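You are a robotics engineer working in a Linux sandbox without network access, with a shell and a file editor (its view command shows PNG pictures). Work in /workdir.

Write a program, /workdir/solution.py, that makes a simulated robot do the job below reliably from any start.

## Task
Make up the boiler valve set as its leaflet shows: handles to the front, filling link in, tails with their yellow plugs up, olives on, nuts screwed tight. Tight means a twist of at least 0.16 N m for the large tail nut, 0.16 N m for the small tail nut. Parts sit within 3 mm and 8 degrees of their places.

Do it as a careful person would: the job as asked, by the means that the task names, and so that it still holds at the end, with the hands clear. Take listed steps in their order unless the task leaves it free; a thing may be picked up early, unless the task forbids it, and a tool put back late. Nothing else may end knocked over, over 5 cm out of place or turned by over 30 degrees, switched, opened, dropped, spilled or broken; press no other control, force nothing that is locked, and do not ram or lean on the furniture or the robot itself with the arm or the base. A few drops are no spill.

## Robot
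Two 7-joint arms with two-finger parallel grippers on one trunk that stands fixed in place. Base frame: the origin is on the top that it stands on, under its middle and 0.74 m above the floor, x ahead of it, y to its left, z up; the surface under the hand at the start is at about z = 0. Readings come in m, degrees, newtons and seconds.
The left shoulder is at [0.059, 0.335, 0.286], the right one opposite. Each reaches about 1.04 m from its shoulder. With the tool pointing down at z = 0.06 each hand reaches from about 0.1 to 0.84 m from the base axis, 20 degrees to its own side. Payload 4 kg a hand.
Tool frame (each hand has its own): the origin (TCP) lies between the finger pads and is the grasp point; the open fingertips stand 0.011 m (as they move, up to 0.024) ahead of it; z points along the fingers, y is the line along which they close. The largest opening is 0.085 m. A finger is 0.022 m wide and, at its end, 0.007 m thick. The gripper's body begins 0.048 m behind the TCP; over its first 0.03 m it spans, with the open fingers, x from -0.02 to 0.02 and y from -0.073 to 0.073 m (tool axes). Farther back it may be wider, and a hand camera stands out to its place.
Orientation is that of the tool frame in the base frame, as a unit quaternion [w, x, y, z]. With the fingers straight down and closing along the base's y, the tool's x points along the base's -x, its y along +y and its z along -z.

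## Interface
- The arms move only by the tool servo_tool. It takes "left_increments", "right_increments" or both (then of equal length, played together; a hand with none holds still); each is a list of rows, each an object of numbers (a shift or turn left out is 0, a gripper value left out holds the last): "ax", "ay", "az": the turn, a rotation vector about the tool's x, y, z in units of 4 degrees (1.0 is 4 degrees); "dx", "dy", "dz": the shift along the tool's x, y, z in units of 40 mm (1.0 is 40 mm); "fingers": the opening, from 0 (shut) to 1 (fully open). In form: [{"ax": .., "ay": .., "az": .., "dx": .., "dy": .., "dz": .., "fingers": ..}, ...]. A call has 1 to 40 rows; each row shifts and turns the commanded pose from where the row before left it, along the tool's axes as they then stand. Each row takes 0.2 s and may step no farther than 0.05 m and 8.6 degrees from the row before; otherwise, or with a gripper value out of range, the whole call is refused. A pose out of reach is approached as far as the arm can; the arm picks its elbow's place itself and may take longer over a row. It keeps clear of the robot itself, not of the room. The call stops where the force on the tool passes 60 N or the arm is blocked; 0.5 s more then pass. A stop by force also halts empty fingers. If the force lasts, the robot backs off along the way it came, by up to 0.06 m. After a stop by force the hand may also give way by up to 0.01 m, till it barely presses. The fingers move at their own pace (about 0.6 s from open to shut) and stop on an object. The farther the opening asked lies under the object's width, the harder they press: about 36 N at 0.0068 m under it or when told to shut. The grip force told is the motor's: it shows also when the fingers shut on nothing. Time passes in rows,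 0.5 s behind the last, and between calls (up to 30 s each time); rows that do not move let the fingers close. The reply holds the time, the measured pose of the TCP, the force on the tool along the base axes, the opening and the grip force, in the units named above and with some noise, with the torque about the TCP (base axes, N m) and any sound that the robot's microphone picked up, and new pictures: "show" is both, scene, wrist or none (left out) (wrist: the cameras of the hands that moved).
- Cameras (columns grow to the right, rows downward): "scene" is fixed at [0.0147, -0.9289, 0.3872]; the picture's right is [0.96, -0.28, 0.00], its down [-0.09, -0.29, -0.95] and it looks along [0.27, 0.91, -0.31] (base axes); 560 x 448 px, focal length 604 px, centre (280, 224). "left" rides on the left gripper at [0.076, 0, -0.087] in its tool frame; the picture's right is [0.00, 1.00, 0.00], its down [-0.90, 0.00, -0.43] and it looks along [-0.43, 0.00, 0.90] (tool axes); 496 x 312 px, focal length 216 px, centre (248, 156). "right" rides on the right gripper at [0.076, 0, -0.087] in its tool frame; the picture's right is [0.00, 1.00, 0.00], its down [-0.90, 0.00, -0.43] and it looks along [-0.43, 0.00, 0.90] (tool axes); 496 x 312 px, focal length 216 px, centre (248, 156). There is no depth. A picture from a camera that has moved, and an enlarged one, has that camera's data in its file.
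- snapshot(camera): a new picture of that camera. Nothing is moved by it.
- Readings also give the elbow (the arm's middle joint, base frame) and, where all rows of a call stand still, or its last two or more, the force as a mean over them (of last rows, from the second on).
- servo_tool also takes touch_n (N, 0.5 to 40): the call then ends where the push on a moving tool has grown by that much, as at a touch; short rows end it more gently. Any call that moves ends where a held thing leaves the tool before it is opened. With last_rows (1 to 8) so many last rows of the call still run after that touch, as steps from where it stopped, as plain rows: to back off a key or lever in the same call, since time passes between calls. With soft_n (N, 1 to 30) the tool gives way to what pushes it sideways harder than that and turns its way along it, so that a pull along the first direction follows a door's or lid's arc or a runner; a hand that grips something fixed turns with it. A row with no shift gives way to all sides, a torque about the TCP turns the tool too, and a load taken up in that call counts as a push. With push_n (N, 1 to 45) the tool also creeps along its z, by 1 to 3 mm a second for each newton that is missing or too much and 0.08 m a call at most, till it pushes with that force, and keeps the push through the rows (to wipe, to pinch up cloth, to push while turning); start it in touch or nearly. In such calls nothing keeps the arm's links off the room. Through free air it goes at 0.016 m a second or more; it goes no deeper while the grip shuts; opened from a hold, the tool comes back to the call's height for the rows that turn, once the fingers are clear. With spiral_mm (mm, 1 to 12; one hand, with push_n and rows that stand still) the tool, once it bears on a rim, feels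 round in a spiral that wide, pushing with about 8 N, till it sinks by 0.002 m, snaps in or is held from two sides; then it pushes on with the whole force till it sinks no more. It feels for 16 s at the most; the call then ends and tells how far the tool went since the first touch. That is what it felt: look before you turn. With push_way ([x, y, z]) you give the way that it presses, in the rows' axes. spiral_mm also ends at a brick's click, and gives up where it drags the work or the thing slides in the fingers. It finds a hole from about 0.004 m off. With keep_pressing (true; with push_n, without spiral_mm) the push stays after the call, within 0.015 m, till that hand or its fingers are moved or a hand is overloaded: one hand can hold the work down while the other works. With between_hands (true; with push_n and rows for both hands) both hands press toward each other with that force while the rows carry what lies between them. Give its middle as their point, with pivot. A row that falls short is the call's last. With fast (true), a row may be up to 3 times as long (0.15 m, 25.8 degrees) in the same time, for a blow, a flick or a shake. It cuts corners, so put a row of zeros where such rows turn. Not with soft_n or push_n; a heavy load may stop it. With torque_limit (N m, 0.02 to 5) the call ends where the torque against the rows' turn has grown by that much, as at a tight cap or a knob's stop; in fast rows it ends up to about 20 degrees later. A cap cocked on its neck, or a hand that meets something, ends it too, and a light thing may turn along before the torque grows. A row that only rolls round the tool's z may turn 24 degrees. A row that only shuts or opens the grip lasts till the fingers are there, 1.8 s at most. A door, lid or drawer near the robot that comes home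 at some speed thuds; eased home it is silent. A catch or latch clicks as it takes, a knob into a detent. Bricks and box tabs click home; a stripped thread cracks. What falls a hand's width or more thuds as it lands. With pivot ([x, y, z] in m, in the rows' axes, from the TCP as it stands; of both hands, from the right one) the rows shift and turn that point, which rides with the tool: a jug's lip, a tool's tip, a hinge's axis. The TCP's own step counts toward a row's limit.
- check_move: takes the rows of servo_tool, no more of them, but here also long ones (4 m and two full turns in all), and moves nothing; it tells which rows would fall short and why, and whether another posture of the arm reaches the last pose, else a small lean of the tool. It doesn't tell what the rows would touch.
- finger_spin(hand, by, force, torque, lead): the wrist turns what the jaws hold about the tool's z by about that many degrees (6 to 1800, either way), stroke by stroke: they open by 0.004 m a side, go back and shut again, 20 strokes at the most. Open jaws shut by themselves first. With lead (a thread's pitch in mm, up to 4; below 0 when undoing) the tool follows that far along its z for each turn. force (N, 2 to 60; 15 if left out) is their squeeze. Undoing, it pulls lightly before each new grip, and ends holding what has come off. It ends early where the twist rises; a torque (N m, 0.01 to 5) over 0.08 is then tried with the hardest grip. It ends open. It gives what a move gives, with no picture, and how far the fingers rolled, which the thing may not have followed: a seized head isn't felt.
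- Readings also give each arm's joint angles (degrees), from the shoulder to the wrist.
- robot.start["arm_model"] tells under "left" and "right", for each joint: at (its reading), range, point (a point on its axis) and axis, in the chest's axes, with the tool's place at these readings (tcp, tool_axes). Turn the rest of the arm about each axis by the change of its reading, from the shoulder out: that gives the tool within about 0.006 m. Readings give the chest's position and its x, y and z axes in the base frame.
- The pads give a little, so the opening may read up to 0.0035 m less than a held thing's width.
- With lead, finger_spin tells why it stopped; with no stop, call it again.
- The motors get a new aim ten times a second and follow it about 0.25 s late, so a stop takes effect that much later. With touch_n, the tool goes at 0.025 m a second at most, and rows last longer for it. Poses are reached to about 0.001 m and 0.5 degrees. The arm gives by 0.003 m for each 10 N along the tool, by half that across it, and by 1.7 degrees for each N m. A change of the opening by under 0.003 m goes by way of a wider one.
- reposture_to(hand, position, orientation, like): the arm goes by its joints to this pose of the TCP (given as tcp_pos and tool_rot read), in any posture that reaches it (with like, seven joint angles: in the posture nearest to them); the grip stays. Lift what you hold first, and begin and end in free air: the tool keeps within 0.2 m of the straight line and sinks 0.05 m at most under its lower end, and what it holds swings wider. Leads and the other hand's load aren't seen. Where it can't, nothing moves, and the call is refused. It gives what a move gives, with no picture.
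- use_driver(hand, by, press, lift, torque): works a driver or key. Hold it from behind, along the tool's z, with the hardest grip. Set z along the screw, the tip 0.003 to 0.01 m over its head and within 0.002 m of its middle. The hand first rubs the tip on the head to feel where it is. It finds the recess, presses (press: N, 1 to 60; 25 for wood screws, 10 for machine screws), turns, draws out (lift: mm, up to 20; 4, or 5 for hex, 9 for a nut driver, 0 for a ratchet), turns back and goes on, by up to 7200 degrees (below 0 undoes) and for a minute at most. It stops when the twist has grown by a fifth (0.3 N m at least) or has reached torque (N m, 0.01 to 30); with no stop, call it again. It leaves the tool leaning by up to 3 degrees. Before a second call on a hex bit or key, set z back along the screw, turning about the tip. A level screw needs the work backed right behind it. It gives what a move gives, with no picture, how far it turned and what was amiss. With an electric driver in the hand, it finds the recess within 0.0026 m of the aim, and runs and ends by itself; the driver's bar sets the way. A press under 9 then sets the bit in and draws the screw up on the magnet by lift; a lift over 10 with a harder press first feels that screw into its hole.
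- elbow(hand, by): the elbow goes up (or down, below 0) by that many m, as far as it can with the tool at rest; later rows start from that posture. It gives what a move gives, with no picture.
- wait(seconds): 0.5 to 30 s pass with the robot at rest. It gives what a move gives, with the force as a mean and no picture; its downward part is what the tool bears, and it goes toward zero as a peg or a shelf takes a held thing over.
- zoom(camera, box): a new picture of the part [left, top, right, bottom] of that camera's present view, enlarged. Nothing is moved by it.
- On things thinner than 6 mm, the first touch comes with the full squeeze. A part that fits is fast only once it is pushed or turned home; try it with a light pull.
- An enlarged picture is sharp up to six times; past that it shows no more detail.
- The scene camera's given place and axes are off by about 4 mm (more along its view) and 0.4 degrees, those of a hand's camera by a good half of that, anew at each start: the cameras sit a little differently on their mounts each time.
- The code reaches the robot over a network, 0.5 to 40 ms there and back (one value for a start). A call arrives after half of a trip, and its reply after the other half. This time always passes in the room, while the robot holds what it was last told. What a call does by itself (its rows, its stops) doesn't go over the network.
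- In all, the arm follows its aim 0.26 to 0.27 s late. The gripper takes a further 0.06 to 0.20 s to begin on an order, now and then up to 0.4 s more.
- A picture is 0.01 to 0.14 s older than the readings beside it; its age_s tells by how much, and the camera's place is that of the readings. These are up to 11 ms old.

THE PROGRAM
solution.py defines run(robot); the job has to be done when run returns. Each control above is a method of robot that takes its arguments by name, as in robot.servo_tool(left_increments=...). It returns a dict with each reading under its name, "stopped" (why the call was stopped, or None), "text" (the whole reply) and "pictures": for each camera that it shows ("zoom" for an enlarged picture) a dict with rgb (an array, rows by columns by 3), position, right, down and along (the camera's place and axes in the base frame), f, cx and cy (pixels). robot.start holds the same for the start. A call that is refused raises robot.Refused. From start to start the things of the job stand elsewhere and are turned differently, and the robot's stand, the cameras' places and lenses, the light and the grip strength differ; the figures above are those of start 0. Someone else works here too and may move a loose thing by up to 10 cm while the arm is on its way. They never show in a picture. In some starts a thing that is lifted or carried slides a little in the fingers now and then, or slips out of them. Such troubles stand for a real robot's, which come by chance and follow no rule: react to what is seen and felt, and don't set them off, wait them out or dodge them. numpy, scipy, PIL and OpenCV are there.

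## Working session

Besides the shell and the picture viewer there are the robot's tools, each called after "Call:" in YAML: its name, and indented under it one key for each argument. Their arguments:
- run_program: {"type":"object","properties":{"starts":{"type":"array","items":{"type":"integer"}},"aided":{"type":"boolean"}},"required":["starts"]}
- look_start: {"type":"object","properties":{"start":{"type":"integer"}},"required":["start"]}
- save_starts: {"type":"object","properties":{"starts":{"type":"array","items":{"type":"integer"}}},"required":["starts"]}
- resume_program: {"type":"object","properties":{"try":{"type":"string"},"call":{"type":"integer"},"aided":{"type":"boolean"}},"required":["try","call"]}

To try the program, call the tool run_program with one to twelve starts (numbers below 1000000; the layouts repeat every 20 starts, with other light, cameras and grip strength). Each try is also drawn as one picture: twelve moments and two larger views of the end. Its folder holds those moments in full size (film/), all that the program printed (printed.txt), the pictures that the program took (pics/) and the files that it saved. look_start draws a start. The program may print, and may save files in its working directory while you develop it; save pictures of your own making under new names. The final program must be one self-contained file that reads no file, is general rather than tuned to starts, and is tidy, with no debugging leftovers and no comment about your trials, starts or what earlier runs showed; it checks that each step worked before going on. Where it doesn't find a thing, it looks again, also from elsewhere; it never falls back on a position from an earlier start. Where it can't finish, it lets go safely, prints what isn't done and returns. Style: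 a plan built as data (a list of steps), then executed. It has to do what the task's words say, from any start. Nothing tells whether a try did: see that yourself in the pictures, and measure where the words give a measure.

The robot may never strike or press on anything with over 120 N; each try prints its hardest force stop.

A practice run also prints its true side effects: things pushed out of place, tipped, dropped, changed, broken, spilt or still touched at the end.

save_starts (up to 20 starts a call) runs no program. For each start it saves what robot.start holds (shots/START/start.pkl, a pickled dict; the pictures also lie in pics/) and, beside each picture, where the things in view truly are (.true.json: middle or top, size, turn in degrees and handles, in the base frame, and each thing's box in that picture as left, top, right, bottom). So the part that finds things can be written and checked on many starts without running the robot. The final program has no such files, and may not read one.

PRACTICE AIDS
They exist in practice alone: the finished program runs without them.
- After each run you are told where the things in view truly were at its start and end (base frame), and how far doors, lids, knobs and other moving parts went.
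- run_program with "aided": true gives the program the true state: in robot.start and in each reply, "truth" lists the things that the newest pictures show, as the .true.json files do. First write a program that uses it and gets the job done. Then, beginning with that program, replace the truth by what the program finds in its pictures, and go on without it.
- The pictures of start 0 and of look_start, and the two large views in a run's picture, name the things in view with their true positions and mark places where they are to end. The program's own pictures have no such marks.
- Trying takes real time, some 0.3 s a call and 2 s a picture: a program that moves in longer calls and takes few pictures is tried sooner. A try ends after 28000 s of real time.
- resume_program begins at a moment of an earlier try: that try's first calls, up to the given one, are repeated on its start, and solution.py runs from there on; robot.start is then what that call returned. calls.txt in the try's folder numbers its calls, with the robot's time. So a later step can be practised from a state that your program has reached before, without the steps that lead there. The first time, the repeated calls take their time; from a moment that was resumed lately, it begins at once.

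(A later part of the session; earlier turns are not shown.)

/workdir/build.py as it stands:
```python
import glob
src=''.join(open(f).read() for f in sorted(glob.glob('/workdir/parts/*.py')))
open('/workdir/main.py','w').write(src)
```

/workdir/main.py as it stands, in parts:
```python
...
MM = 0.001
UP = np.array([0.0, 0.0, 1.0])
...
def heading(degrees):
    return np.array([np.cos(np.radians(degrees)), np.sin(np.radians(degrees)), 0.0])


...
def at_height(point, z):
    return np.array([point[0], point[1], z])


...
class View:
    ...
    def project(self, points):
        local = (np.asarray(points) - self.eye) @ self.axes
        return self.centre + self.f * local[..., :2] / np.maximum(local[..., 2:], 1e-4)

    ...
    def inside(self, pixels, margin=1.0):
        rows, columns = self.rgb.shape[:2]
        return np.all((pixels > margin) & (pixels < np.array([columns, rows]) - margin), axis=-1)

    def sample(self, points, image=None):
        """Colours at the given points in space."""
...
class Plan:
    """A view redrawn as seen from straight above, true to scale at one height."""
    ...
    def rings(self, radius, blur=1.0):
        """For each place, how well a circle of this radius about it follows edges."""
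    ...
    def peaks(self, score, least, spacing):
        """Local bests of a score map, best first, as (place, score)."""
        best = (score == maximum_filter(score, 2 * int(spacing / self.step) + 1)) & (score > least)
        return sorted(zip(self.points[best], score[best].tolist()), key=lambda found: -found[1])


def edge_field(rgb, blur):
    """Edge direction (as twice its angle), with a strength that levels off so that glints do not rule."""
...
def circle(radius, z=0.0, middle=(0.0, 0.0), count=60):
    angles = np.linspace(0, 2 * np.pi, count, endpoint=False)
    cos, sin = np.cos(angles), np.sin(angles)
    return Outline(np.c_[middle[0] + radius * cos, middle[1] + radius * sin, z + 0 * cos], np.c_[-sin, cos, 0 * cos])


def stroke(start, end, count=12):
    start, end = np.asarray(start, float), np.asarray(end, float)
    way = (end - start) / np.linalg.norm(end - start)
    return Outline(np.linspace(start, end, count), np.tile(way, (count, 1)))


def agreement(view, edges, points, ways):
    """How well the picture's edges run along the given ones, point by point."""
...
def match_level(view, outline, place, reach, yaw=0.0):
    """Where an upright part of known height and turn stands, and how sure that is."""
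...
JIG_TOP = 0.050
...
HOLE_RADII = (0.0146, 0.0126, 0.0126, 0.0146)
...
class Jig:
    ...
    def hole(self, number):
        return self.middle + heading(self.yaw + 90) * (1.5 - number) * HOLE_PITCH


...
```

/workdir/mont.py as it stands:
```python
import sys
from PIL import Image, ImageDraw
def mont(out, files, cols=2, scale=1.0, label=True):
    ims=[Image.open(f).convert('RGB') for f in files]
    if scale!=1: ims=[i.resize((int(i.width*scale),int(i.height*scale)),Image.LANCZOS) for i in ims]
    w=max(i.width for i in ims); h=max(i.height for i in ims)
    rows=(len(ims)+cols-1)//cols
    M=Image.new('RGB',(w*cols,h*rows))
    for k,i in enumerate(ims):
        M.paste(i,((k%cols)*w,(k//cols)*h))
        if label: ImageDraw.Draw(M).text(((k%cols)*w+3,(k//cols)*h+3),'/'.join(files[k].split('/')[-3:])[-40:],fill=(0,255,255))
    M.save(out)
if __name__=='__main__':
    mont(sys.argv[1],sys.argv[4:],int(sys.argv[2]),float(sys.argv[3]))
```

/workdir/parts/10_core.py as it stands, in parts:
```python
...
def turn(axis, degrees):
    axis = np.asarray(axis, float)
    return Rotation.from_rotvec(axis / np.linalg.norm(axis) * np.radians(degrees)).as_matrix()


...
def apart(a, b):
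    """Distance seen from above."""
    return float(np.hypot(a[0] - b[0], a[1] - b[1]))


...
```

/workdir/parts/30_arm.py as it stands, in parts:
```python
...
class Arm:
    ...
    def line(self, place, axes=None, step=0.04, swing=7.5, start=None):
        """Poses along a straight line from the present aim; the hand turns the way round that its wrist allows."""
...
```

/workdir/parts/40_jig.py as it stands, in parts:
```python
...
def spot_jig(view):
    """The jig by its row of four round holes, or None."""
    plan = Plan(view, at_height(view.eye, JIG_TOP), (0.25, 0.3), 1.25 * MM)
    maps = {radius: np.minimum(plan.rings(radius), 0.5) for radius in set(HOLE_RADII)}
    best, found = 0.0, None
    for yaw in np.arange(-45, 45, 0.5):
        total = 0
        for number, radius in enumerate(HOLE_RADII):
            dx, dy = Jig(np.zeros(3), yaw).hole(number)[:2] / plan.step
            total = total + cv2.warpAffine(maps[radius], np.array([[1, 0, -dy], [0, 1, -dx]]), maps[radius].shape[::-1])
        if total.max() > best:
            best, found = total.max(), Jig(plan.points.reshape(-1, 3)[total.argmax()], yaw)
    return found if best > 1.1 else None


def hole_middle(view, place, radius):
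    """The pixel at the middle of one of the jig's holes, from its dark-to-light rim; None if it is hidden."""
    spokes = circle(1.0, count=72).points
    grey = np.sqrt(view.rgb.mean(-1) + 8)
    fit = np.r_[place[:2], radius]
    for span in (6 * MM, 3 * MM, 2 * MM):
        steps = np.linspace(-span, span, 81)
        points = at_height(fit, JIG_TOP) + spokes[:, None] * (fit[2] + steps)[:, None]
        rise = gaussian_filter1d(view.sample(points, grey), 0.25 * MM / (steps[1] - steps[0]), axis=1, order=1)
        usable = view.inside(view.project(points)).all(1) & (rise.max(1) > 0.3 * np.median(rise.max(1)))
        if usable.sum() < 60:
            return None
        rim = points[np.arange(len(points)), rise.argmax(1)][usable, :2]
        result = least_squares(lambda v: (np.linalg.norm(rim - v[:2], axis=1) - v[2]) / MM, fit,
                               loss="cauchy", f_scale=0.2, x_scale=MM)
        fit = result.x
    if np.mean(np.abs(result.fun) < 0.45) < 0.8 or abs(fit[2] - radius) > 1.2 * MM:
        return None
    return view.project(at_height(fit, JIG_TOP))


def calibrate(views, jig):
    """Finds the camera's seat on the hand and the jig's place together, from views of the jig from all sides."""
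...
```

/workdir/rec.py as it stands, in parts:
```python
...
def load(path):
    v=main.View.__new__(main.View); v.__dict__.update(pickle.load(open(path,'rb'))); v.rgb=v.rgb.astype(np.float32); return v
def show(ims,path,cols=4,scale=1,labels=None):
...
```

Call:
run_program:
  starts: [1,2,3,4,5,6]
  aided: true

```text
start 1: the program ran to its end; ended at 127 s after 94 calls; force stops 0; side effects: none; picture: runs/019_start1/film.png
truly, at the start (base frame, m): large red-handled valve middle [0.334, 0.289, 0.049], turned -86.0 degrees; large plugged copper tail middle [0.362, -0.466, 0.051], turned -93.0 degrees; large tail olive middle [0.207, -0.457, 0.028], turned -93.0 degrees; small red-handled valve middle [0.343, 0.175, 0.049], turned -86.0 degrees; small plugged copper tail middle [0.372, -0.28, 0.051], turned -93.0 degrees; small blue-handled valve middle [0.446, 0.182, 0.049], turned -86.0 degrees; small plugged copper tail middle [0.369, -0.342, 0.051], turned -93.0 degrees; small tail olive middle [0.214, -0.333, 0.029], turned -93.0 degrees; large blue-handled valve middle [0.436, 0.297, 0.049], turned -86.0 degrees; large plugged copper tail middle [0.366, -0.404, 0.051], turned -93.0 degrees; large tail olive middle [0.211, -0.395, 0.028], turned -93.0 degrees; filling link middle [0.259, 0.224, 0.029], turned -86.0 degrees; large tail nut middle [0.273, -0.475, 0.026], turned -35.0 degrees; small tail nut middle [0.277, -0.267, 0.026], turned -17.0 degrees; small tail nut middle [0.289, -0.337, 0.026], turned -93.0 degrees; large tail nut middle [0.286, -0.399, 0.026], turned -93.0 degrees
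truly, at the end (base frame, m): large red-handled valve middle [0.334, 0.289, 0.049], turned -86.0 degrees; large plugged copper tail middle [0.362, -0.466, 0.051], turned -93.0 degrees; large tail olive middle [0.207, -0.457, 0.028], turned -93.0 degrees; small red-handled valve middle [0.343, 0.175, 0.049], turned -86.0 degrees; small plugged copper tail middle [0.372, -0.28, 0.051], turned -93.0 degrees; small tail olive middle [0.218, -0.271, 0.029], turned -93.0 degrees; small blue-handled valve middle [0.446, 0.182, 0.049], turned -86.0 degrees; small plugged copper tail middle [0.369, -0.342, 0.051], turned -93.0 degrees; small tail olive middle [0.214, -0.333, 0.029], turned -93.0 degrees; large blue-handled valve middle [0.436, 0.297, 0.049], turned -86.0 degrees; large plugged copper tail middle [0.366, -0.404, 0.051], turned -93.0 degrees; large tail olive middle [0.211, -0.395, 0.028], turned -93.0 degrees; filling link middle [0.259, 0.224, 0.029], turned -86.0 degrees; large tail nut middle [0.273, -0.475, 0.026], turned -35.0 degrees; small tail nut middle [0.277, -0.267, 0.026], turned -17.0 degrees; small tail nut middle [0.289, -0.337, 0.026], turned -93.0 degrees
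start [0.5  0.39 0.34] [ 0.37 -0.07  0.34] 180.0 180.0
Jig(middle=array([ 0.33, -0.07,  0.05]), yaw=np.float64(-2.0)) 0.569296837
right [-1.29  1.84  2.81  0.14  0.04 -0.12] [335.12 -69.94  50.  ] 0.0483662532734046 (18, np.float64(0.08825316078556127)) 0.35191178
[78.8, -26.0, 71.0, 111.3, 24.9, 78.8, -14.9] [0.0361, -0.5087, 0.6685]
[53.0, -8.1, 65.0, 111.3, 7.8, 72.3, 9.4] [0.037, -0.378, 0.7024] [ 1.6 -1.2 -1.2]
grip 24.2
left [ 4.37 -1.01 -2.23  0.05  0.04 -0.03] [335.04 -69.98  50.  ] 0.10033508648515096 (18, np.float64(0.09054333685513918)) 0.3066275030000001
[-19.0, 1.9, -2.0, 106.4, -0.1, 71.5, 16.7] [0.07, 0.3392, 0.7061]
[-19.0, 1.8, -2.1, 106.4, 0.0, 71.5, 16.7] [0.07, 0.3392, 0.7061] [ 0.  -0.4 -1. ]
grip 24.1
[-5.5, 24.1, -14.0, 114.3, 8.5, 42.5, -17.6]
filling link fell short 0 [  52.  -218.   146.1]
[175.5, -40.8, 94.4, 105.8, 42.5, 75.1, -43.0]

start 2: the program ran to its end; ended at 131 s after 94 calls; force stops 0; side effects: none; picture: runs/019_start2/film.png
truly, at the start (base frame, m): large red-handled valve middle [0.3, 0.368, 0.049], turned -91.0 degrees; large plugged copper tail middle [0.395, -0.373, 0.051], turned -86.0 degrees; large tail olive middle [0.241, -0.384, 0.028], turned -86.0 degrees; small red-handled valve middle [0.298, 0.253, 0.049], turned -91.0 degrees; small plugged copper tail middle [0.382, -0.187, 0.051], turned -86.0 degrees; small tail olive middle [0.227, -0.199, 0.029], turned -86.0 degrees; small blue-handled valve middle [0.401, 0.252, 0.049], turned -91.0 degrees; small plugged copper tail middle [0.386, -0.249, 0.051], turned -86.0 degrees; small tail olive middle [0.232, -0.26, 0.029], turned -86.0 degrees; large blue-handled valve middle [0.402, 0.367, 0.049], turned -91.0 degrees; large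 plugged copper tail middle [0.391, -0.311, 0.051], turned -86.0 degrees; large tail olive middle [0.236, -0.322, 0.028], turned -86.0 degrees; filling link middle [0.219, 0.31, 0.029], turned -91.0 degrees; large tail nut middle [0.328, -0.371, 0.026], turned -59.0 degrees; small tail nut middle [0.302, -0.193, 0.026], turned -86.0 degrees; small tail nut middle [0.302, -0.245, 0.026], turned -96.0 degrees
truly, at the end (base frame, m): large red-handled valve middle [0.3, 0.368, 0.049], turned -91.0 degrees; large plugged copper tail middle [0.395, -0.373, 0.051], turned -86.0 degrees; large tail olive middle [0.241, -0.384, 0.028], turned -86.0 degrees; small red-handled valve middle [0.298, 0.253, 0.049], turned -91.0 degrees; small plugged copper tail middle [0.382, -0.187, 0.051], turned -86.0 degrees; small tail olive middle [0.227, -0.199, 0.029], turned -86.0 degrees; small blue-handled valve middle [0.401, 0.252, 0.049], turned -91.0 degrees; small plugged copper tail middle [0.386, -0.249, 0.051], turned -86.0 degrees; small tail olive middle [0.232, -0.26, 0.029], turned -86.0 degrees; large blue-handled valve middle [0.402, 0.367, 0.049], turned -91.0 degrees; large plugged copper tail middle [0.391, -0.311, 0.051], turned -86.0 degrees; large tail olive middle [0.236, -0.322, 0.028], turned -86.0 degrees; filling link middle [0.219, 0.31, 0.029], turned -91.0 degrees; large tail nut middle [0.328, -0.371, 0.026], turned -59.0 degrees; small tail nut middle [0.302, -0.193, 0.026], turned -86.0 degrees; small tail nut middle [0.302, -0.245, 0.026], turned -96.0 degrees
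start [0.48 0.58 0.25] [0.37 0.04 0.26] 180.0 180.0
Jig(middle=array([0.28, 0.03, 0.05]), yaw=np.float64(-1.0)) 0.671160319
right [-4.55  2.58  4.57  0.08  0.35 -0.07] [284.93  30.06  50.  ] -0.09953174369483939 (18, np.float64(0.1377862222711295)) 0.2841471179999999
[94.2, -45.6, 60.9, 111.1, 38.6, 93.9, -39.2] [0.089, -0.6239, 0.584]
[56.2, -10.1, 66.4, 111.2, 9.5, 73.1, 7.2] [0.0312, -0.3929, 0.7003] [-0.3 -1.1  1.4]
grip 35.8
left [-0.72 -0.63  0.63  0.02  0.2  -0.13] [284.81  29.83  50.  ] 0.11941483554354548 (18, np.float64(0.0862877995049004)) 0.30425523099999996
[-82.1, 10.3, -74.4, 104.7, 10.4, 72.9, 4.8] [0.0595, 0.4016, 0.7021]
[-64.5, 4.9, -51.2, 105.0, 4.1, 72.0, 12.3] [0.0668, 0.3612, 0.7036] [-0.6 -1.5 -0.8]
grip 33.1
[-52.3, 15.3, -51.1, 135.6, 20.4, 36.4, -13.3]
[89.4, 54.1, 33.0, 61.3, -27.6, 71.8, 29.8]

start 3: the program ran to its end; ended at 122 s after 91 calls; force stops 0; side effects: none; picture: runs/019_start3/film.png
truly, at the start (base frame, m): large red-handled valve middle [0.334, 0.336, 0.049], turned -89.0 degrees; large plugged copper tail middle [0.454, -0.475, 0.051], turned -91.0 degrees; large tail olive middle [0.299, -0.473, 0.028], turned -91.0 degrees; small red-handled valve middle [0.336, 0.221, 0.049], turned -89.0 degrees; small plugged copper tail middle [0.457, -0.289, 0.051], turned -91.0 degrees; small tail olive middle [0.302, -0.287, 0.029], turned -91.0 degrees; small blue-handled valve middle [0.439, 0.223, 0.049], turned -89.0 degrees; small plugged copper tail middle [0.456, -0.351, 0.051], turned -91.0 degrees; small tail olive middle [0.301, -0.349, 0.029], turned -91.0 degrees; large blue-handled valve middle [0.436, 0.338, 0.049], turned -89.0 degrees; large plugged copper tail middle [0.455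, -0.413, 0.051], turned -91.0 degrees; large tail olive middle [0.3, -0.411, 0.028], turned -91.0 degrees; filling link middle [0.255, 0.275, 0.029], turned -89.0 degrees; large tail nut middle [0.383, -0.474, 0.026], turned -95.0 degrees; small tail nut middle [0.377, -0.288, 0.026], turned -91.0 degrees; small tail nut middle [0.376, -0.35, 0.026], turned -91.0 degrees
truly, at the end (base frame, m): large red-handled valve middle [0.334, 0.336, 0.049], turned -89.0 degrees; large plugged copper tail middle [0.454, -0.475, 0.051], turned -91.0 degrees; large tail olive middle [0.299, -0.473, 0.028], turned -91.0 degrees; small red-handled valve middle [0.336, 0.221, 0.049], turned -89.0 degrees; small plugged copper tail middle [0.457, -0.289, 0.051], turned -91.0 degrees; small tail olive middle [0.302, -0.287, 0.029], turned -91.0 degrees; small blue-handled valve middle [0.439, 0.223, 0.049], turned -89.0 degrees; small plugged copper tail middle [0.456, -0.351, 0.051], turned -91.0 degrees; small tail olive middle [0.301, -0.349, 0.029], turned -91.0 degrees; large blue-handled valve middle [0.436, 0.338, 0.049], turned -89.0 degrees; large plugged copper tail middle [0.455, -0.413, 0.051], turned -91.0 degrees; large tail olive middle [0.3, -0.411, 0.028], turned -91.0 degrees; filling link middle [0.255, 0.275, 0.029], turned -89.0 degrees; large tail nut middle [0.383, -0.474, 0.026], turned -95.0 degrees; small tail nut middle [0.377, -0.288, 0.026], turned -91.0 degrees; small tail nut middle [0.376, -0.35, 0.026], turned -91.0 degrees
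start [0.47 0.43 0.3 ] [0.38 0.02 0.29] 180.0 180.0
Jig(middle=array([ 0.33, -0.07,  0.05]), yaw=np.float64(-2.0)) 0.7168593169999999
right [-0.24  1.06  0.64 -0.15 -0.09  0.11] [334.71 -70.07  50.  ] 0.007003265371224112 (14, np.float64(0.09623577094846278)) 0.3783922070000001
[116.6, 4.4, 142.8, 110.8, -2.7, 72.7, 27.2] [0.0576, -0.2919, 0.7021]
[116.6, 4.4, 142.8, 110.8, -2.8, 72.7, 27.2] [0.0576, -0.2919, 0.7021] [-1.  -0.9  1.8]
grip 17.6
left [-0.82 -0.55  3.52  0.05 -0.28  0.14] [334.72 -70.    50.  ] -0.10009775099465636 (18, np.float64(0.05449327535338825)) 0.294970749
[-50.9, 3.3, -35.3, 105.2, 1.8, 72.2, 15.1] [0.0683, 0.35, 0.7055]
[-50.8, 3.3, -35.3, 105.2, 1.8, 72.2, 15.0] [0.0683, 0.35, 0.7055] [-1.4 -0.3  0.5]
grip 18.1
[-31.3, 29.3, -41.4, 113.5, 26.4, 46.8, -26.3]
filling link fell short 0 [ 102.4 -265.8  142.9]
[175.6, -45.3, 95.9, 100.2, 46.4, 78.7, -44.1]

start 4: the program ran to its end; ended at 129 s after 94 calls; force stops 0; side effects: none; picture: runs/019_start4/film.png
truly, at the start (base frame, m): large red-handled valve middle [0.334, 0.384, 0.049], turned -86.0 degrees; large plugged copper tail middle [0.364, -0.374, 0.051], turned -91.0 degrees; large tail olive middle [0.209, -0.37, 0.028], turned -91.0 degrees; small red-handled valve middle [0.342, 0.269, 0.049], turned -86.0 degrees; small plugged copper tail middle [0.368, -0.188, 0.051], turned -91.0 degrees; small tail olive middle [0.213, -0.184, 0.029], turned -91.0 degrees; small blue-handled valve middle [0.445, 0.276, 0.049], turned -86.0 degrees; small plugged copper tail middle [0.367, -0.25, 0.051], turned -91.0 degrees; large blue-handled valve middle [0.437, 0.39, 0.049], turned -86.0 degrees; large plugged copper tail middle [0.366, -0.312, 0.051],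 turned -91.0 degrees; large tail olive middle [0.211, -0.308, 0.028], turned -91.0 degrees; filling link middle [0.259, 0.318, 0.029], turned -86.0 degrees; large tail nut middle [0.302, -0.389, 0.026], turned 63.0 degrees; small tail nut middle [0.295, -0.194, 0.026], turned 76.0 degrees; small tail nut middle [0.287, -0.248, 0.026], turned -91.0 degrees; large tail nut middle [0.286, -0.31, 0.026], turned -91.0 degrees
truly, at the end (base frame, m): large red-handled valve middle [0.334, 0.384, 0.049], turned -86.0 degrees; large plugged copper tail middle [0.364, -0.374, 0.051], turned -91.0 degrees; large tail olive middle [0.209, -0.37, 0.028], turned -91.0 degrees; small red-handled valve middle [0.342, 0.269, 0.049], turned -86.0 degrees; small tail olive middle [0.213, -0.184, 0.029], turned -91.0 degrees; small blue-handled valve middle [0.445, 0.276, 0.049], turned -86.0 degrees; small plugged copper tail middle [0.367, -0.25, 0.051], turned -91.0 degrees; large blue-handled valve middle [0.437, 0.39, 0.049], turned -86.0 degrees; large plugged copper tail middle [0.366, -0.312, 0.051], turned -91.0 degrees; large tail olive middle [0.211, -0.308, 0.028], turned -91.0 degrees; filling link middle [0.259, 0.318, 0.029], turned -86.0 degrees; large tail nut middle [0.302, -0.389, 0.026], turned 63.0 degrees; small tail nut middle [0.295, -0.194, 0.026], turned 76.0 degrees; small tail nut middle [0.287, -0.248, 0.026], turned -91.0 degrees; large tail nut middle [0.286, -0.31, 0.026], turned -91.0 degrees; valve board middle [0.353, 0.325, 0.009], turned -86.0 degrees
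start [0.44 0.53 0.27] [0.37 0.05 0.34] 180.0 -180.0
Jig(middle=array([0.34, 0.03, 0.05]), yaw=np.float64(-1.0)) 0.564743228
right [ 1.39  0.49 -2.65  0.11  0.02  0.04] [334.77  30.03  50.  ] 0.11837506514144058 (17, np.float64(0.09206170902365163)) 0.36434492100000004
[89.3, -39.4, 64.5, 111.0, 34.9, 88.6, -32.0] [0.0672, -0.5948, 0.6168]
[57.5, -10.6, 66.9, 111.0, 10.2, 73.3, 6.0] [0.031, -0.3961, 0.7007] [ 0.1 -1.3  2.4]
grip 16.8
left [-0.2  -0.13 -3.19  0.15  0.44 -0.02] [334.84  30.08  50.  ] -0.02714468153483541 (16, np.float64(0.09585537241712928)) 0.323857603
[-67.8, 5.4, -54.8, 104.5, 4.5, 72.3, 11.5] [0.0683, 0.3654, 0.7047]
[-67.7, 5.4, -54.8, 104.5, 4.5, 72.2, 11.5] [0.0647, 0.3674, 0.7054] [ 1.5 -1.6  1.3]
grip 18.5
[-43.8, 33.7, -50.3, 112.1, 33.6, 50.2, -28.5]
[84.8, 56.6, 32.9, 56.0, -28.0, 74.2, 37.0]

start 5: the program ran to its end; ended at 136 s after 94 calls; force stops 0; side effects: none; picture: runs/019_start5/film.png
truly, at the start (base frame, m): large red-handled valve middle [0.345, 0.382, 0.049], turned -96.0 degrees; large plugged copper tail middle [0.451, -0.431, 0.051], turned -87.0 degrees; large tail olive middle [0.296, -0.44, 0.028], turned -87.0 degrees; small red-handled valve middle [0.334, 0.267, 0.049], turned -96.0 degrees; small plugged copper tail middle [0.44, -0.246, 0.051], turned -87.0 degrees; small tail olive middle [0.285, -0.255, 0.029], turned -87.0 degrees; small blue-handled valve middle [0.437, 0.257, 0.049], turned -96.0 degrees; small plugged copper tail middle [0.443, -0.308, 0.051], turned -87.0 degrees; small tail olive middle [0.289, -0.316, 0.029], turned -87.0 degrees; large blue-handled valve middle [0.447, 0.371, 0.049], turned -96.0 degrees; large plugged copper tail middle [0.447, -0.369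, 0.051], turned -87.0 degrees; large tail olive middle [0.292, -0.378, 0.028], turned -87.0 degrees; filling link middle [0.26, 0.33, 0.029], turned -96.0 degrees; large tail nut middle [0.356, -0.436, 0.026], turned -52.0 degrees; small tail nut middle [0.36, -0.25, 0.026], turned -87.0 degrees; small tail nut middle [0.364, -0.312, 0.026], turned -87.0 degrees
truly, at the end (base frame, m): large red-handled valve middle [0.345, 0.382, 0.049], turned -96.0 degrees; large plugged copper tail middle [0.451, -0.431, 0.051], turned -87.0 degrees; large tail olive middle [0.296, -0.44, 0.028], turned -87.0 degrees; small red-handled valve middle [0.334, 0.267, 0.049], turned -96.0 degrees; small plugged copper tail middle [0.44, -0.246, 0.051], turned -87.0 degrees; small blue-handled valve middle [0.437, 0.257, 0.049], turned -96.0 degrees; small plugged copper tail middle [0.443, -0.308, 0.051], turned -87.0 degrees; large blue-handled valve middle [0.447, 0.371, 0.049], turned -96.0 degrees; large plugged copper tail middle [0.447, -0.369, 0.051], turned -87.0 degrees; large tail olive middle [0.292, -0.378, 0.028], turned -87.0 degrees; filling link middle [0.26, 0.33, 0.029], turned -96.0 degrees; large tail nut middle [0.356, -0.436, 0.026], turned -52.0 degrees; small tail nut middle [0.36, -0.25, 0.026], turned -87.0 degrees; small tail nut middle [0.364, -0.312, 0.026], turned -87.0 degrees; large tail nut middle [0.367, -0.374, 0.026], turned -87.0 degrees; valve board middle [0.354, 0.32, 0.009], turned -96.0 degrees
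start [0.45 0.61 0.28] [0.37 0.05 0.35] 180.0 180.0
Jig(middle=array([ 0.34, -0.02,  0.05]), yaw=np.float64(-1.0)) 0.6572475600000001
right [-0.36  0.91  2.27  0.06  0.13 -0.07] [334.91 -20.01  50.  ] 0.04699058878292758 (18, np.float64(0.0817389743322335)) 0.3287067800000001
[90.1, -40.4, 64.2, 111.6, 35.7, 88.7, -33.2] [0.0689, -0.5969, 0.6103]
[13.6, -3.3, 30.9, 110.9, 1.7, 71.8, 16.6] [0.0428, -0.343, 0.7026] [ 0.  -0.1 -1.1]
grip 32.7
left [-1.16 -0.93 -1.18  0.03 -0.09  0.29] [334.93 -19.97  50.  ] -0.24362921068964033 (18, np.float64(0.0693254501543183)) 0.31416957300000004
[-85.4, 13.5, -81.0, 104.8, 13.7, 73.5, 0.3] [0.0554, 0.4217, 0.6975]
[-83.2, 10.7, -75.9, 104.8, 10.8, 72.8, 4.1] [0.0606, 0.4015, 0.7002] [-0.9 -1.9 -0.3]
grip 28.5
[-143.2, -26.5, -112.7, 128.3, -34.5, 46.4, 59.4]
[75.1, 56.4, 8.0, 50.6, -6.8, 73.4, 15.2]

start 6: the program ran to its end; ended at 133 s after 94 calls; force stops 0; side effects: none; picture: runs/019_start6/film.png
truly, at the start (base frame, m): large red-handled valve middle [0.378, 0.284, 0.049], turned -89.0 degrees; large plugged copper tail middle [0.434, -0.527, 0.051], turned -90.0 degrees; large tail olive middle [0.279, -0.526, 0.028], turned -90.0 degrees; small red-handled valve middle [0.38, 0.169, 0.049], turned -89.0 degrees; small plugged copper tail middle [0.435, -0.341, 0.051], turned -90.0 degrees; small tail olive middle [0.28, -0.34, 0.029], turned -90.0 degrees; small blue-handled valve middle [0.483, 0.171, 0.049], turned -89.0 degrees; small plugged copper tail middle [0.435, -0.403, 0.051], turned -90.0 degrees; small tail olive middle [0.28, -0.402, 0.029], turned -90.0 degrees; large blue-handled valve middle [0.48, 0.286, 0.049], turned -89.0 degrees; large plugged copper tail middle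 [0.434, -0.465, 0.051], turned -90.0 degrees; large tail olive middle [0.279, -0.464, 0.028], turned -90.0 degrees; filling link middle [0.299, 0.222, 0.029], turned -89.0 degrees; large tail nut middle [0.354, -0.526, 0.026], turned -90.0 degrees; small tail nut middle [0.337, -0.342, 0.026], turned 93.0 degrees; small tail nut middle [0.355, -0.402, 0.026], turned -90.0 degrees
truly, at the end (base frame, m): large red-handled valve middle [0.378, 0.284, 0.049], turned -89.0 degrees; small red-handled valve middle [0.38, 0.169, 0.049], turned -89.0 degrees; small plugged copper tail middle [0.435, -0.341, 0.051], turned -90.0 degrees; small blue-handled valve middle [0.483, 0.171, 0.049], turned -89.0 degrees; small plugged copper tail middle [0.435, -0.403, 0.051], turned -90.0 degrees; small tail olive middle [0.28, -0.402, 0.029], turned -90.0 degrees; large blue-handled valve middle [0.48, 0.286, 0.049], turned -89.0 degrees; large plugged copper tail middle [0.434, -0.465, 0.051], turned -90.0 degrees; filling link middle [0.299, 0.222, 0.029], turned -89.0 degrees; small tail nut middle [0.337, -0.342, 0.026], turned 93.0 degrees; small tail nut middle [0.355, -0.402, 0.026], turned -90.0 degrees; valve jig middle [0.335, -0.12, 0.028], turned -90.0 degrees; valve set leaflet middle [0.622, -0.141, 0.133], turned -89.0 degrees; valve board middle [0.394, 0.224, 0.009], turned -89.0 degrees; black van tray middle [0.265, 0.705, 0.015], turned -90.0 degrees; yellow sock tray middle [0.525, 0.745, 0.015], turned -90.0 degrees
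start [0.39 0.24 0.34] [ 0.36 -0.1   0.35] 180.0 180.0
Jig(middle=array([ 0.34, -0.12,  0.05]), yaw=np.float64(-2.0)) 0.685096971
the jig's holes cannot be made out
[69.0, -16.7, 71.5, 111.4, 16.5, 74.8, -2.9] [0.0284, -0.4414, 0.69]
[39.5, -5.6, 54.3, 111.1, 4.8, 72.4, 13.1] [0.0376, -0.3576, 0.706] [ 0.  -0.8  0.3]
grip 31.3
left [-1.79 -0.46 -2.65 -0.01  0.01 -0.21] [ 334.95 -120.11   50.  ] 0.14426632337686363 (18, np.float64(0.16563763378233695)) 0.330634082
[-77.7, 7.3, -66.7, 104.7, 7.2, 72.4, 8.8] [0.0598, 0.3768, 0.7087]
[-77.7, 7.3, -66.8, 104.7, 7.2, 72.4, 8.8] [0.0608, 0.3772, 0.7053] [-0.5 -0.2  0.7]
grip 28.3
[-140.5, -37.9, -124.1, 105.2, -37.2, 57.4, 31.0]
filling link fell short 0 [  55.3 -213.5  142.7]
[175.3, -48.7, 91.5, 100.5, 49.2, 81.8, -38.5]
```

```bash
cd /workdir
python3 mont.py tmp/m.png 3 0.85 runs/019_start6/v/cal_r{0,2,3}.png runs/019_start{1,3,6}/v/sur_r0.png runs/019_start{2,4,5}/v/sur_l0.png
```

```text
(no output)
```

View /workdir/tmp/m.png

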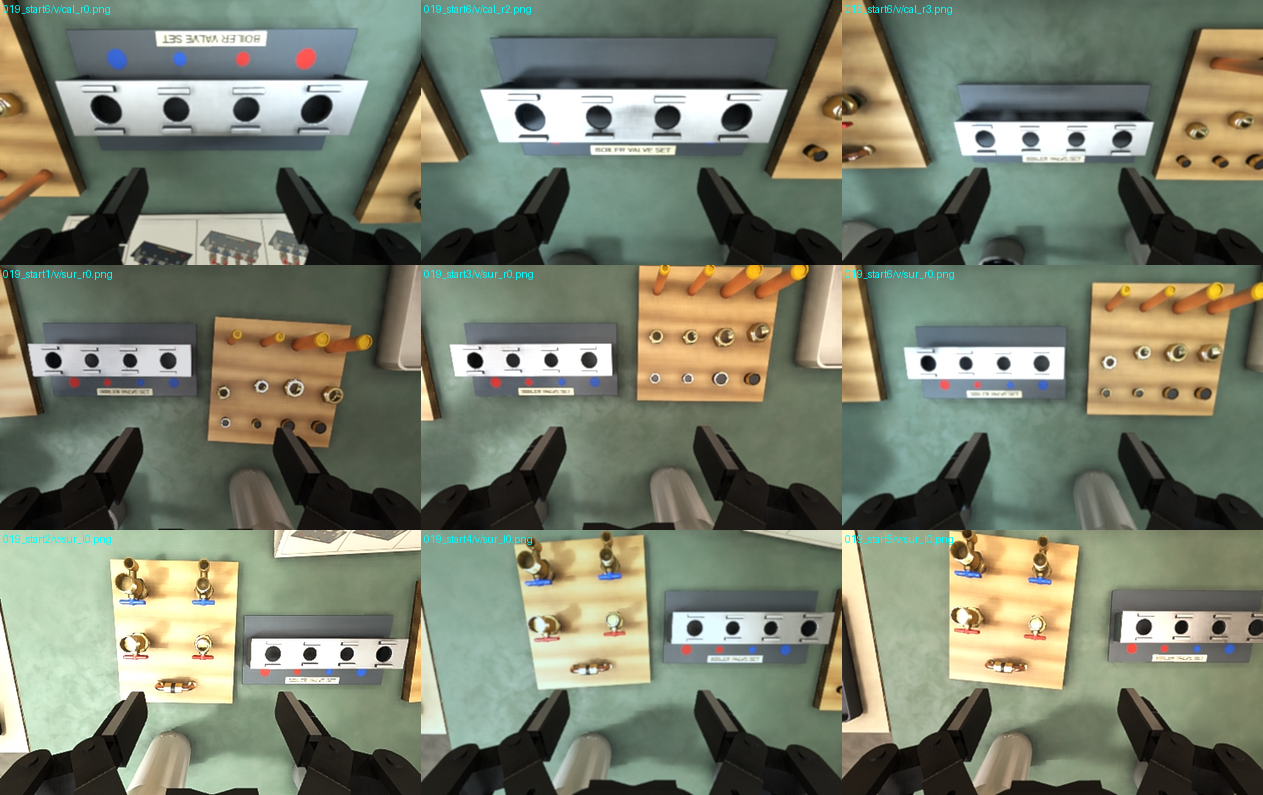

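```bash
cd /workdir && cat > t2.py <<'EOF'
from exp import *
import glob
import main
for n in (6,3):
  T,jig,ml,mr=pickle.load(open(f'runs/019_start{n}/truth.pkl','rb'))
  for k in range(5):
    v=load(f'runs/019_start{n}/v/cal_r{k}.pkl'); out=[]
    for h,radius in enumerate(HOLE_RADII):
        place=jig.hole(h); spokes = circle(1.0, count=72).points; grey = np.sqrt(v.rgb.mean(-1) + 8); fit = np.r_[place[:2], radius]
        for span in (6 * MM, 3 * MM, 2 * MM):
            steps = np.linspace(-span, span, 81)
            points = at_height(fit, JIG_TOP) + spokes[:, None] * (fit[2] + steps)[:, None]
            rise = gaussian_filter1d(v.sample(points, grey), 0.25 * MM / (steps[1] - steps[0]), axis=1, order=1)
            usable = v.inside(v.project(points)).all(1) & (rise.max(1) > 0.3 * np.median(rise.max(1)))
            if usable.sum()<10: break
            rim = points[np.arange(len(points)), rise.argmax(1)][usable, :2]
            result = least_squares(lambda v: (np.linalg.norm(rim - v[:2], axis=1) - v[2]) / MM, fit,loss="cauchy", f_scale=0.2, x_scale=MM); fit=result.x
        out.append('%d %.2f %.2f d%.1f,%.1f'%(usable.sum(),np.mean(np.abs(result.fun) < 0.45),(fit[2]-radius)*1000,*((fit[:2]-place[:2])*1000)))
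    print(n,k,' | '.join(out))
R={'large valve':(.092,12,12.95),'small valve':(.092,8.5,9.5),'large tail':(.097,7.95,9.2),'small tail':(.097,4.45,5.7),'large olive':(.032,11.2,11.95),'small olive':(.032,7.7,8.45),'large nut':(.0355,11.55,14.35),'small nut':(.0355,8.1,10.4)}
for n in range(1,7):
    out=[]
    for f in sorted(glob.glob(f'runs/019_start{n}/v/h_*.pkl')):
        v=load(f); t=v.truth; w=t['name'].split(); key=w[0]+' '+w[-1]
        if key not in R: continue
        z,*rs=R[key]; c=np.r_[t['centre'][:2],z]
        if 'valve' in key: c=c+heading(t['yaw']+90)*(0.0045 if 'red' in t['name'] else -0.008)
        p,s=match_level(v,rings(*rs),c,0.005); out.append('%s%s %.2f'%(key[0],key[6],s))
    print(n,' '.join(sorted(out,key=lambda s:s[1])))
EOF
python3 t2.py
```

```text
6 0 72 0.96 -0.60 d4.6,3.0 | 72 0.99 -0.61 d4.2,1.9 | 72 1.00 -0.66 d4.0,1.1 | 72 0.96 -0.60 d3.9,0.3
6 1 49 0.98 -0.34 d1.5,-3.1 | 72 0.94 -0.65 d1.4,-3.6 | 72 0.81 -1.19 d1.1,-4.8 | 72 0.64 -1.54 d0.7,-5.7
6 2 72 0.86 -0.39 d-4.1,-0.2 | 70 1.00 -0.44 d-4.4,-1.0 | 72 0.99 -0.53 d-4.6,-1.9 | 72 0.89 -0.46 d-4.9,-3.3
6 3 72 0.71 -0.88 d-4.4,-0.6 | 72 0.83 -0.78 d-4.6,-1.0 | 72 0.82 -0.82 d-4.8,-1.7 | 72 0.72 -0.86 d-5.2,-2.5
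6 4 72 0.69 -1.34 d-2.0,5.4 | 72 0.79 -0.97 d-2.2,4.4 | 72 0.94 -0.63 d-2.2,3.6 | 48 1.00 -0.29 d-2.3,2.7
3 0 72 1.00 -0.62 d-0.7,-1.2 | 72 1.00 -0.52 d-0.6,-1.4 | 72 1.00 -0.54 d-0.2,-1.5 | 72 0.92 -0.49 d0.2,-2.0
3 1 37 1.00 -0.41 d-1.9,0.5 | 72 1.00 -0.62 d-1.6,0.5 | 72 0.93 -0.99 d-1.5,0.4 | 72 0.68 -1.22 d-1.3,-0.1
3 2 71 0.93 -0.39 d-0.2,1.8 | 72 0.99 -0.53 d0.3,1.4 | 72 0.99 -0.55 d0.4,1.3 | 72 0.97 -0.54 d0.8,1.2
3 3 72 0.76 -0.78 d-0.5,1.5 | 72 0.94 -0.93 d0.1,1.4 | 72 0.92 -0.89 d0.3,1.4 | 72 0.79 -0.87 d0.6,1.4
3 4 72 0.76 -1.17 d1.2,-0.0 | 72 0.96 -0.82 d1.6,-0.3 | 72 1.00 -0.62 d1.8,-0.4 | 49 1.00 -0.35 d2.0,-0.4
1 ln 0.71 ln 0.64 sn 0.61 sn 0.81 lo 0.74 lo 0.65 so 0.67 so 0.75 st 0.61 st 0.63 lt 0.57 lt 0.57 sv 0.75 sv 0.77 lv 0.62 lv 0.70
2 ln 0.76 ln 0.75 sn 0.81 sn 0.79 lo 0.64 lo 0.64 so 0.80 so 0.84 st 0.64 st 0.65 lt 0.68 lt 0.66 sv 0.70 sv 0.69 lv 0.66 lv 0.61
3 ln 0.71 sn 0.72 sn 0.79 lo 0.69 lo 0.72 so 0.65 so 0.77 st 0.57 lt 0.58 lt 0.61 st 0.56 sv 0.72 sv 0.73 lv 0.60 lv 0.65
4 ln 0.75 ln 0.70 sn 0.83 sn 0.82 lo 0.69 lo 0.70 so 0.79 so 0.83 st 0.64 st 0.68 lt 0.59 lt 0.62 sv 0.69 sv 0.71 lv 0.65 lv 0.69
5 ln 0.73 ln 0.70 sn 0.77 sn 0.80 lo 0.66 lo 0.68 so 0.73 so 0.80 st 0.63 st 0.58 lt 0.55 lt 0.61 sv 0.71 sv 0.67 lv 0.69 lv 0.64
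6 ln 0.54 ln 0.62 sn 0.67 sn 0.69 lo 0.71 lo 0.72 so 0.78 so 0.70 st 0.57 st 0.61 lt 0.53 lt 0.55 sv 0.67 sv 0.73 lv 0.71 lv 0.70
```

```bash
cd /workdir && python3 - <<'EOF'
s=open('parts/40_jig.py').read()
s=s.replace("maps = {radius: np.minimum(plan.rings(radius), 0.5) for radius in set(HOLE_RADII)}","maps = {radius: np.sqrt(np.maximum(plan.rings(radius - 0.5 * MM), 0)) for radius in set(HOLE_RADII)}")
s=s.replace("return found if best > 1.1 else None","return found if best > 2.4 else None")
s=s.replace("grey = np.sqrt(view.rgb.mean(-1) + 8)","grey, pixel = view.rgb.mean(-1), np.linalg.norm(place - view.eye) / view.f")
s=s.replace("for span in (6 * MM, 3 * MM, 2 * MM):","for span in (8 * MM, 3 * MM, 2 * MM):")
s=s.replace("np.mean(np.abs(result.fun) < 0.45) < 0.8 or abs(fit[2] - radius) > 1.2 * MM","np.mean(np.abs(result.fun) * MM < 0.55 * pixel) < 0.8 or abs(fit[2] - radius) > 1.5 * pixel")
open('parts/40_jig.py','w').write(s)
EOF
python3 build.py; cat > t2.py <<'EOF'
from exp import *
import glob
for n in range(1,7):
    j0=spot_jig(load(f'runs/019_start{n}/v/start.pkl')); print(n,j0.middle*1000,j0.yaw,end=' ')
    for s in 'rl':
        m,j,d=calibrate([load(f'runs/019_start{n}/v/cal_{s}{k}.pkl') for k in range(5)],j0); print(s,j.middle[:2]*1000,'%.2f z%.1f'%(j.yaw,m[2]*1000),d[0],'%.2f'%d[1],end=' ')
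    print()
RR={'large valve':(.092,12,12.95),'small valve':(.092,8.5,9.5),'large tail':(.097,9.2,11),'small tail':(.097,5.7,7.5),'large olive':(.032,8.8,12.2),'small olive':(.032,5.4,8.7),'large nut':(.0355,11.55,14.35),'small nut':(.0355,8.1,10.4)}
for n in range(1,7):
    T=pickle.load(open(f'runs/019_start{n}/truth.pkl','rb'))[0]; out=[]
    for key,(z,*rs) in RR.items():
        s='l' if 'valve' in key else 'r'; maps=[];seen=[]
        for k in range(3):
            v=load(f'runs/019_start{n}/v/sur_{s}{k}.pkl'); P=Plan(v,(0.33,0.33 if s=='l' else -0.33,z),(0.22,0.3),0.8*MM)
            maps.append(np.mean([P.rings(r*MM) for r in rs],0)); seen.append(P.seen)
        M=np.sort(maps,0)[1]; pk=P.peaks(M,0.05,0.008)[:30]
        for t in T:
            w=t['name'].split()
            if w[0]+' '+w[-1]!=key: continue
            c=np.r_[t['centre'][:2],z]
            if 'valve' in key: c=c+heading(t['yaw']+90)*(0.0045 if 'red' in t['name'] else -0.008)
            r=[(i,s) for i,(p,s) in enumerate(pk) if apart(p,c)<0.004]
            out.append(key[0]+key[6]+(':%d/%.2f'%r[0] if r else ':--'))
    print(n,' '.join(out))
EOF
python3 t2.py
```

```text
1 [334.65 -71.46  50.  ] 0.0 r [335.13 -69.94] 0.12 z2.8 18 0.09 l [335.03 -69.98] 0.05 z-2.2 18 0.07 
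2 [280.88  28.04  50.  ] 0.0 r [284.92  30.06] -0.11 z4.6 18 0.14 l [284.82  29.83] 0.10 z0.7 18 0.08 
3 [333.64 -72.5   50.  ] 0.0 r [334.7  -70.07] 0.02 z0.6 18 0.09 l [334.71 -69.99] -0.11 z3.5 18 0.06 
4 [336.29  30.69  50.  ] 0.0 r [334.78  30.01] 0.10 z-2.6 18 0.08 l [334.85  30.1 ] -0.10 z-3.2 18 0.09 
5 [336.42 -20.43  50.  ] 0.0 r [334.92 -20.01] 0.07 z2.3 18 0.07 l [334.92 -19.95] -0.24 z-1.1 18 0.07 
6 [ 338.85 -118.03   50.  ] 0.0 r [ 334.94 -120.13] 0.23 z2.3 18 0.13 l [ 334.98 -120.1 ] 0.09 z-2.6 18 0.15 
1 lv:1/0.60 lv:0/0.62 sv:1/0.59 sv:0/0.61 lt:0/0.59 lt:1/0.52 st:0/0.46 st:1/0.44 lo:2/0.55 lo:4/0.52 so:2/0.52 so:3/0.50 ln:1/0.57 ln:0/0.66 sn:1/0.61 sn:0/0.65
2 lv:0/0.59 lv:1/0.57 sv:1/0.51 sv:0/0.62 lt:1/0.51 lt:0/0.53 st:0/0.53 st:1/0.44 lo:0/0.63 lo:1/0.61 so:0/0.61 so:1/0.59 ln:0/0.67 ln:1/0.62 sn:1/0.66 sn:2/0.65
3 lv:1/0.52 lv:0/0.63 sv:1/0.60 sv:0/0.62 lt:0/0.49 lt:1/0.44 st:1/0.45 st:0/0.47 lo:2/0.55 lo:1/0.57 so:2/0.57 so:3/0.54 ln:1/0.63 sn:1/0.60 sn:0/0.61
4 lv:1/0.55 lv:0/0.57 sv:1/0.46 sv:0/0.58 lt:1/0.46 lt:0/0.48 st:0/0.55 st:1/0.42 lo:1/0.56 lo:0/0.56 so:2/0.54 so:1/0.56 ln:0/0.62 ln:1/0.61 sn:0/0.64 sn:1/0.58
5 lv:1/0.57 lv:0/0.62 sv:1/0.48 sv:0/0.63 lt:0/0.59 lt:1/0.54 st:0/0.53 st:1/0.50 lo:0/0.61 lo:1/0.59 so:1/0.57 so:3/0.52 ln:1/0.65 ln:0/0.69 sn:1/0.70 sn:0/0.71
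6 lv:0/0.60 lv:-- sv:0/0.58 sv:-- lt:-- lt:-- st:-- st:-- lo:-- lo:5/0.49 so:-- so:-- ln:-- ln:-- sn:-- sn:--
```

```bash
cd /workdir && python3 mont.py tmp/m.png 4 0.62 runs/019_start{1,4,6}/v/h_l{0,1,2,3}.png runs/019_start{2,4,5}/v/h_r12.png runs/019_start6/v/h_r4.png
```

```text
(no output)
```

View /workdir/tmp/m.png

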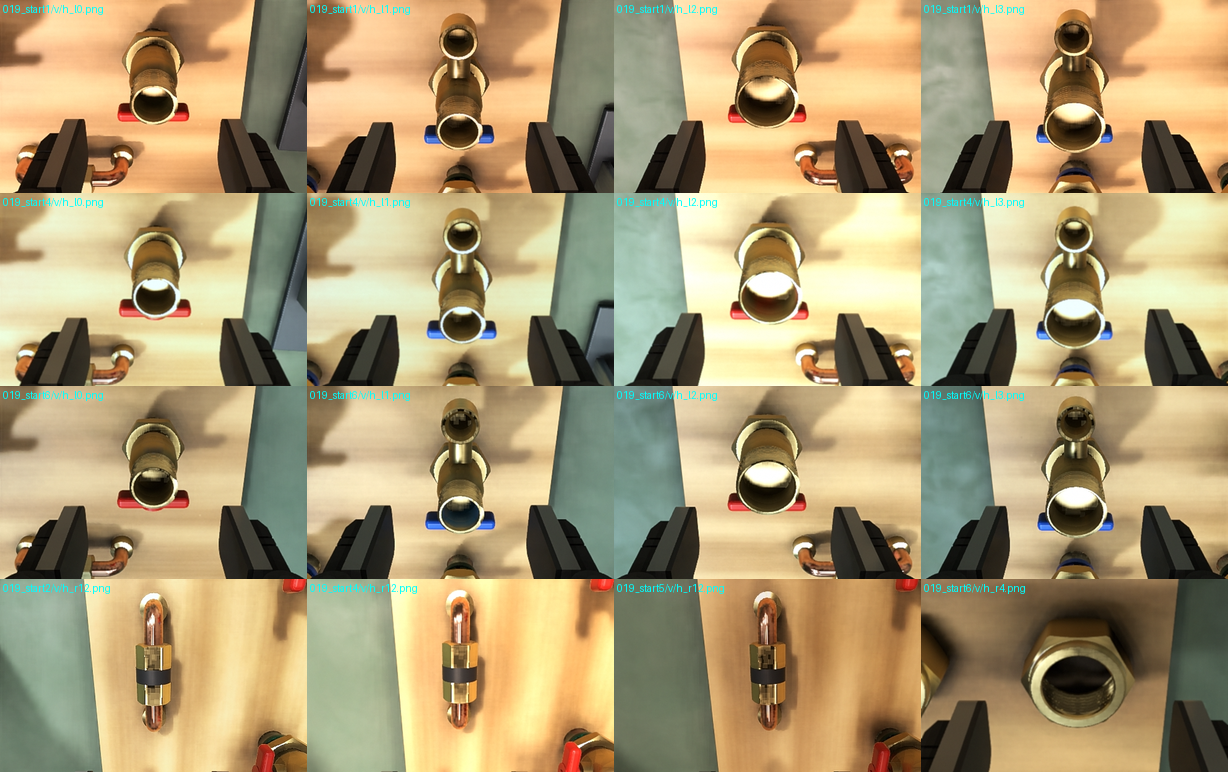

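```bash
cd /workdir && cat > t3.py <<'EOF'
from exp import *
import glob
ims=[]
for n in (2,4,5):
    v=load(f'runs/019_start{n}/v/h_r12.pkl'); t=v.truth; c=np.r_[t['centre'][:2],0.042]; A=turn(UP,t['yaw']+90)
    s=0.0001; xs,ys=np.meshgrid(np.arange(-150,151)*s,np.arange(-450,451)*s,indexing='ij')
    im=v.sample(c+np.stack([xs,ys,0*xs],-1)@A.T); im=np.clip(im,0,255).astype(np.uint8).copy()
    for k in range(-4,5): cv2.line(im,(450+k*100,0),(450+k*100,12),(0,255,0),1)
    for k in range(-3,4): cv2.line(im,(0,150+k*50),(12,150+k*50),(0,255,0),1)
    ims.append(im); print((v.eye-c)@A*1000)
show(ims,'tmp/m.png',1)
# hex edge heights on nuts
for n,k in ((2,4),(4,4),(2,6),(4,7),(5,5),(5,9)):
    v=load(f'runs/019_start{n}/v/h_r{k}.pkl'); t=v.truth
    if 'nut' not in t['name']: continue
    big='large' in t['name']; c,s=match_level(v,rings(11.55,14.35) if big else rings(8.1,10.4),np.r_[t['centre'][:2],.0355],0.003)
    E=edge_field(v.rgb,1.0); R=(0.032 if big else 0.024)/np.sqrt(3); res=[]
    for z in np.arange(0,0.0195,0.0005):
        P=[heading(t['yaw']+60*i)*R-UP*z for i in range(7)]; o=[stroke(a+(b-a)*.1,b+(a-b)*.1) for a,b in zip(P,P[1:])]
        res.append(np.mean([agreement(v,E,c+q.points,q.ways).mean() for q in o]))
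    print(t['name'],' '.join('%d'%(r*100) for r in res))
EOF
python3 t3.py
```

```text
[  2.39  32.35 158.95]
[ -3.    35.96 164.65]
[  4.57  35.78 160.38]
large tail nut 14 17 20 26 29 40 53 56 54 46 32 21 16 17 20 22 23 24 23 23 24 23 26 27 22 20 20 20 22 22 22 20 21 22 21 19 17 16 15
large tail nut 19 20 24 27 31 38 50 55 56 48 34 26 24 25 25 27 28 24 21 21 24 26 23 21 19 17 19 19 19 17 19 20 19 20 20 20 20 19 14
small tail nut 16 16 21 30 38 52 60 59 52 42 34 25 19 16 13 12 15 21 22 20 20 22 25 26 25 25 24 25 23 23 21 21 21 21 18 18 15 11 8
small tail nut 21 20 20 26 33 45 55 59 52 38 28 24 24 25 25 26 28 27 27 28 28 26 21 20 23 21 21 21 20 19 18 20 20 21 21 22 19 12 9
large tail nut 11 9 9 16 22 28 41 51 55 54 47 38 34 31 27 24 22 18 17 17 18 21 23 24 24 26 26 26 26 27 28 26 24 21 20 19 19 16 16
```

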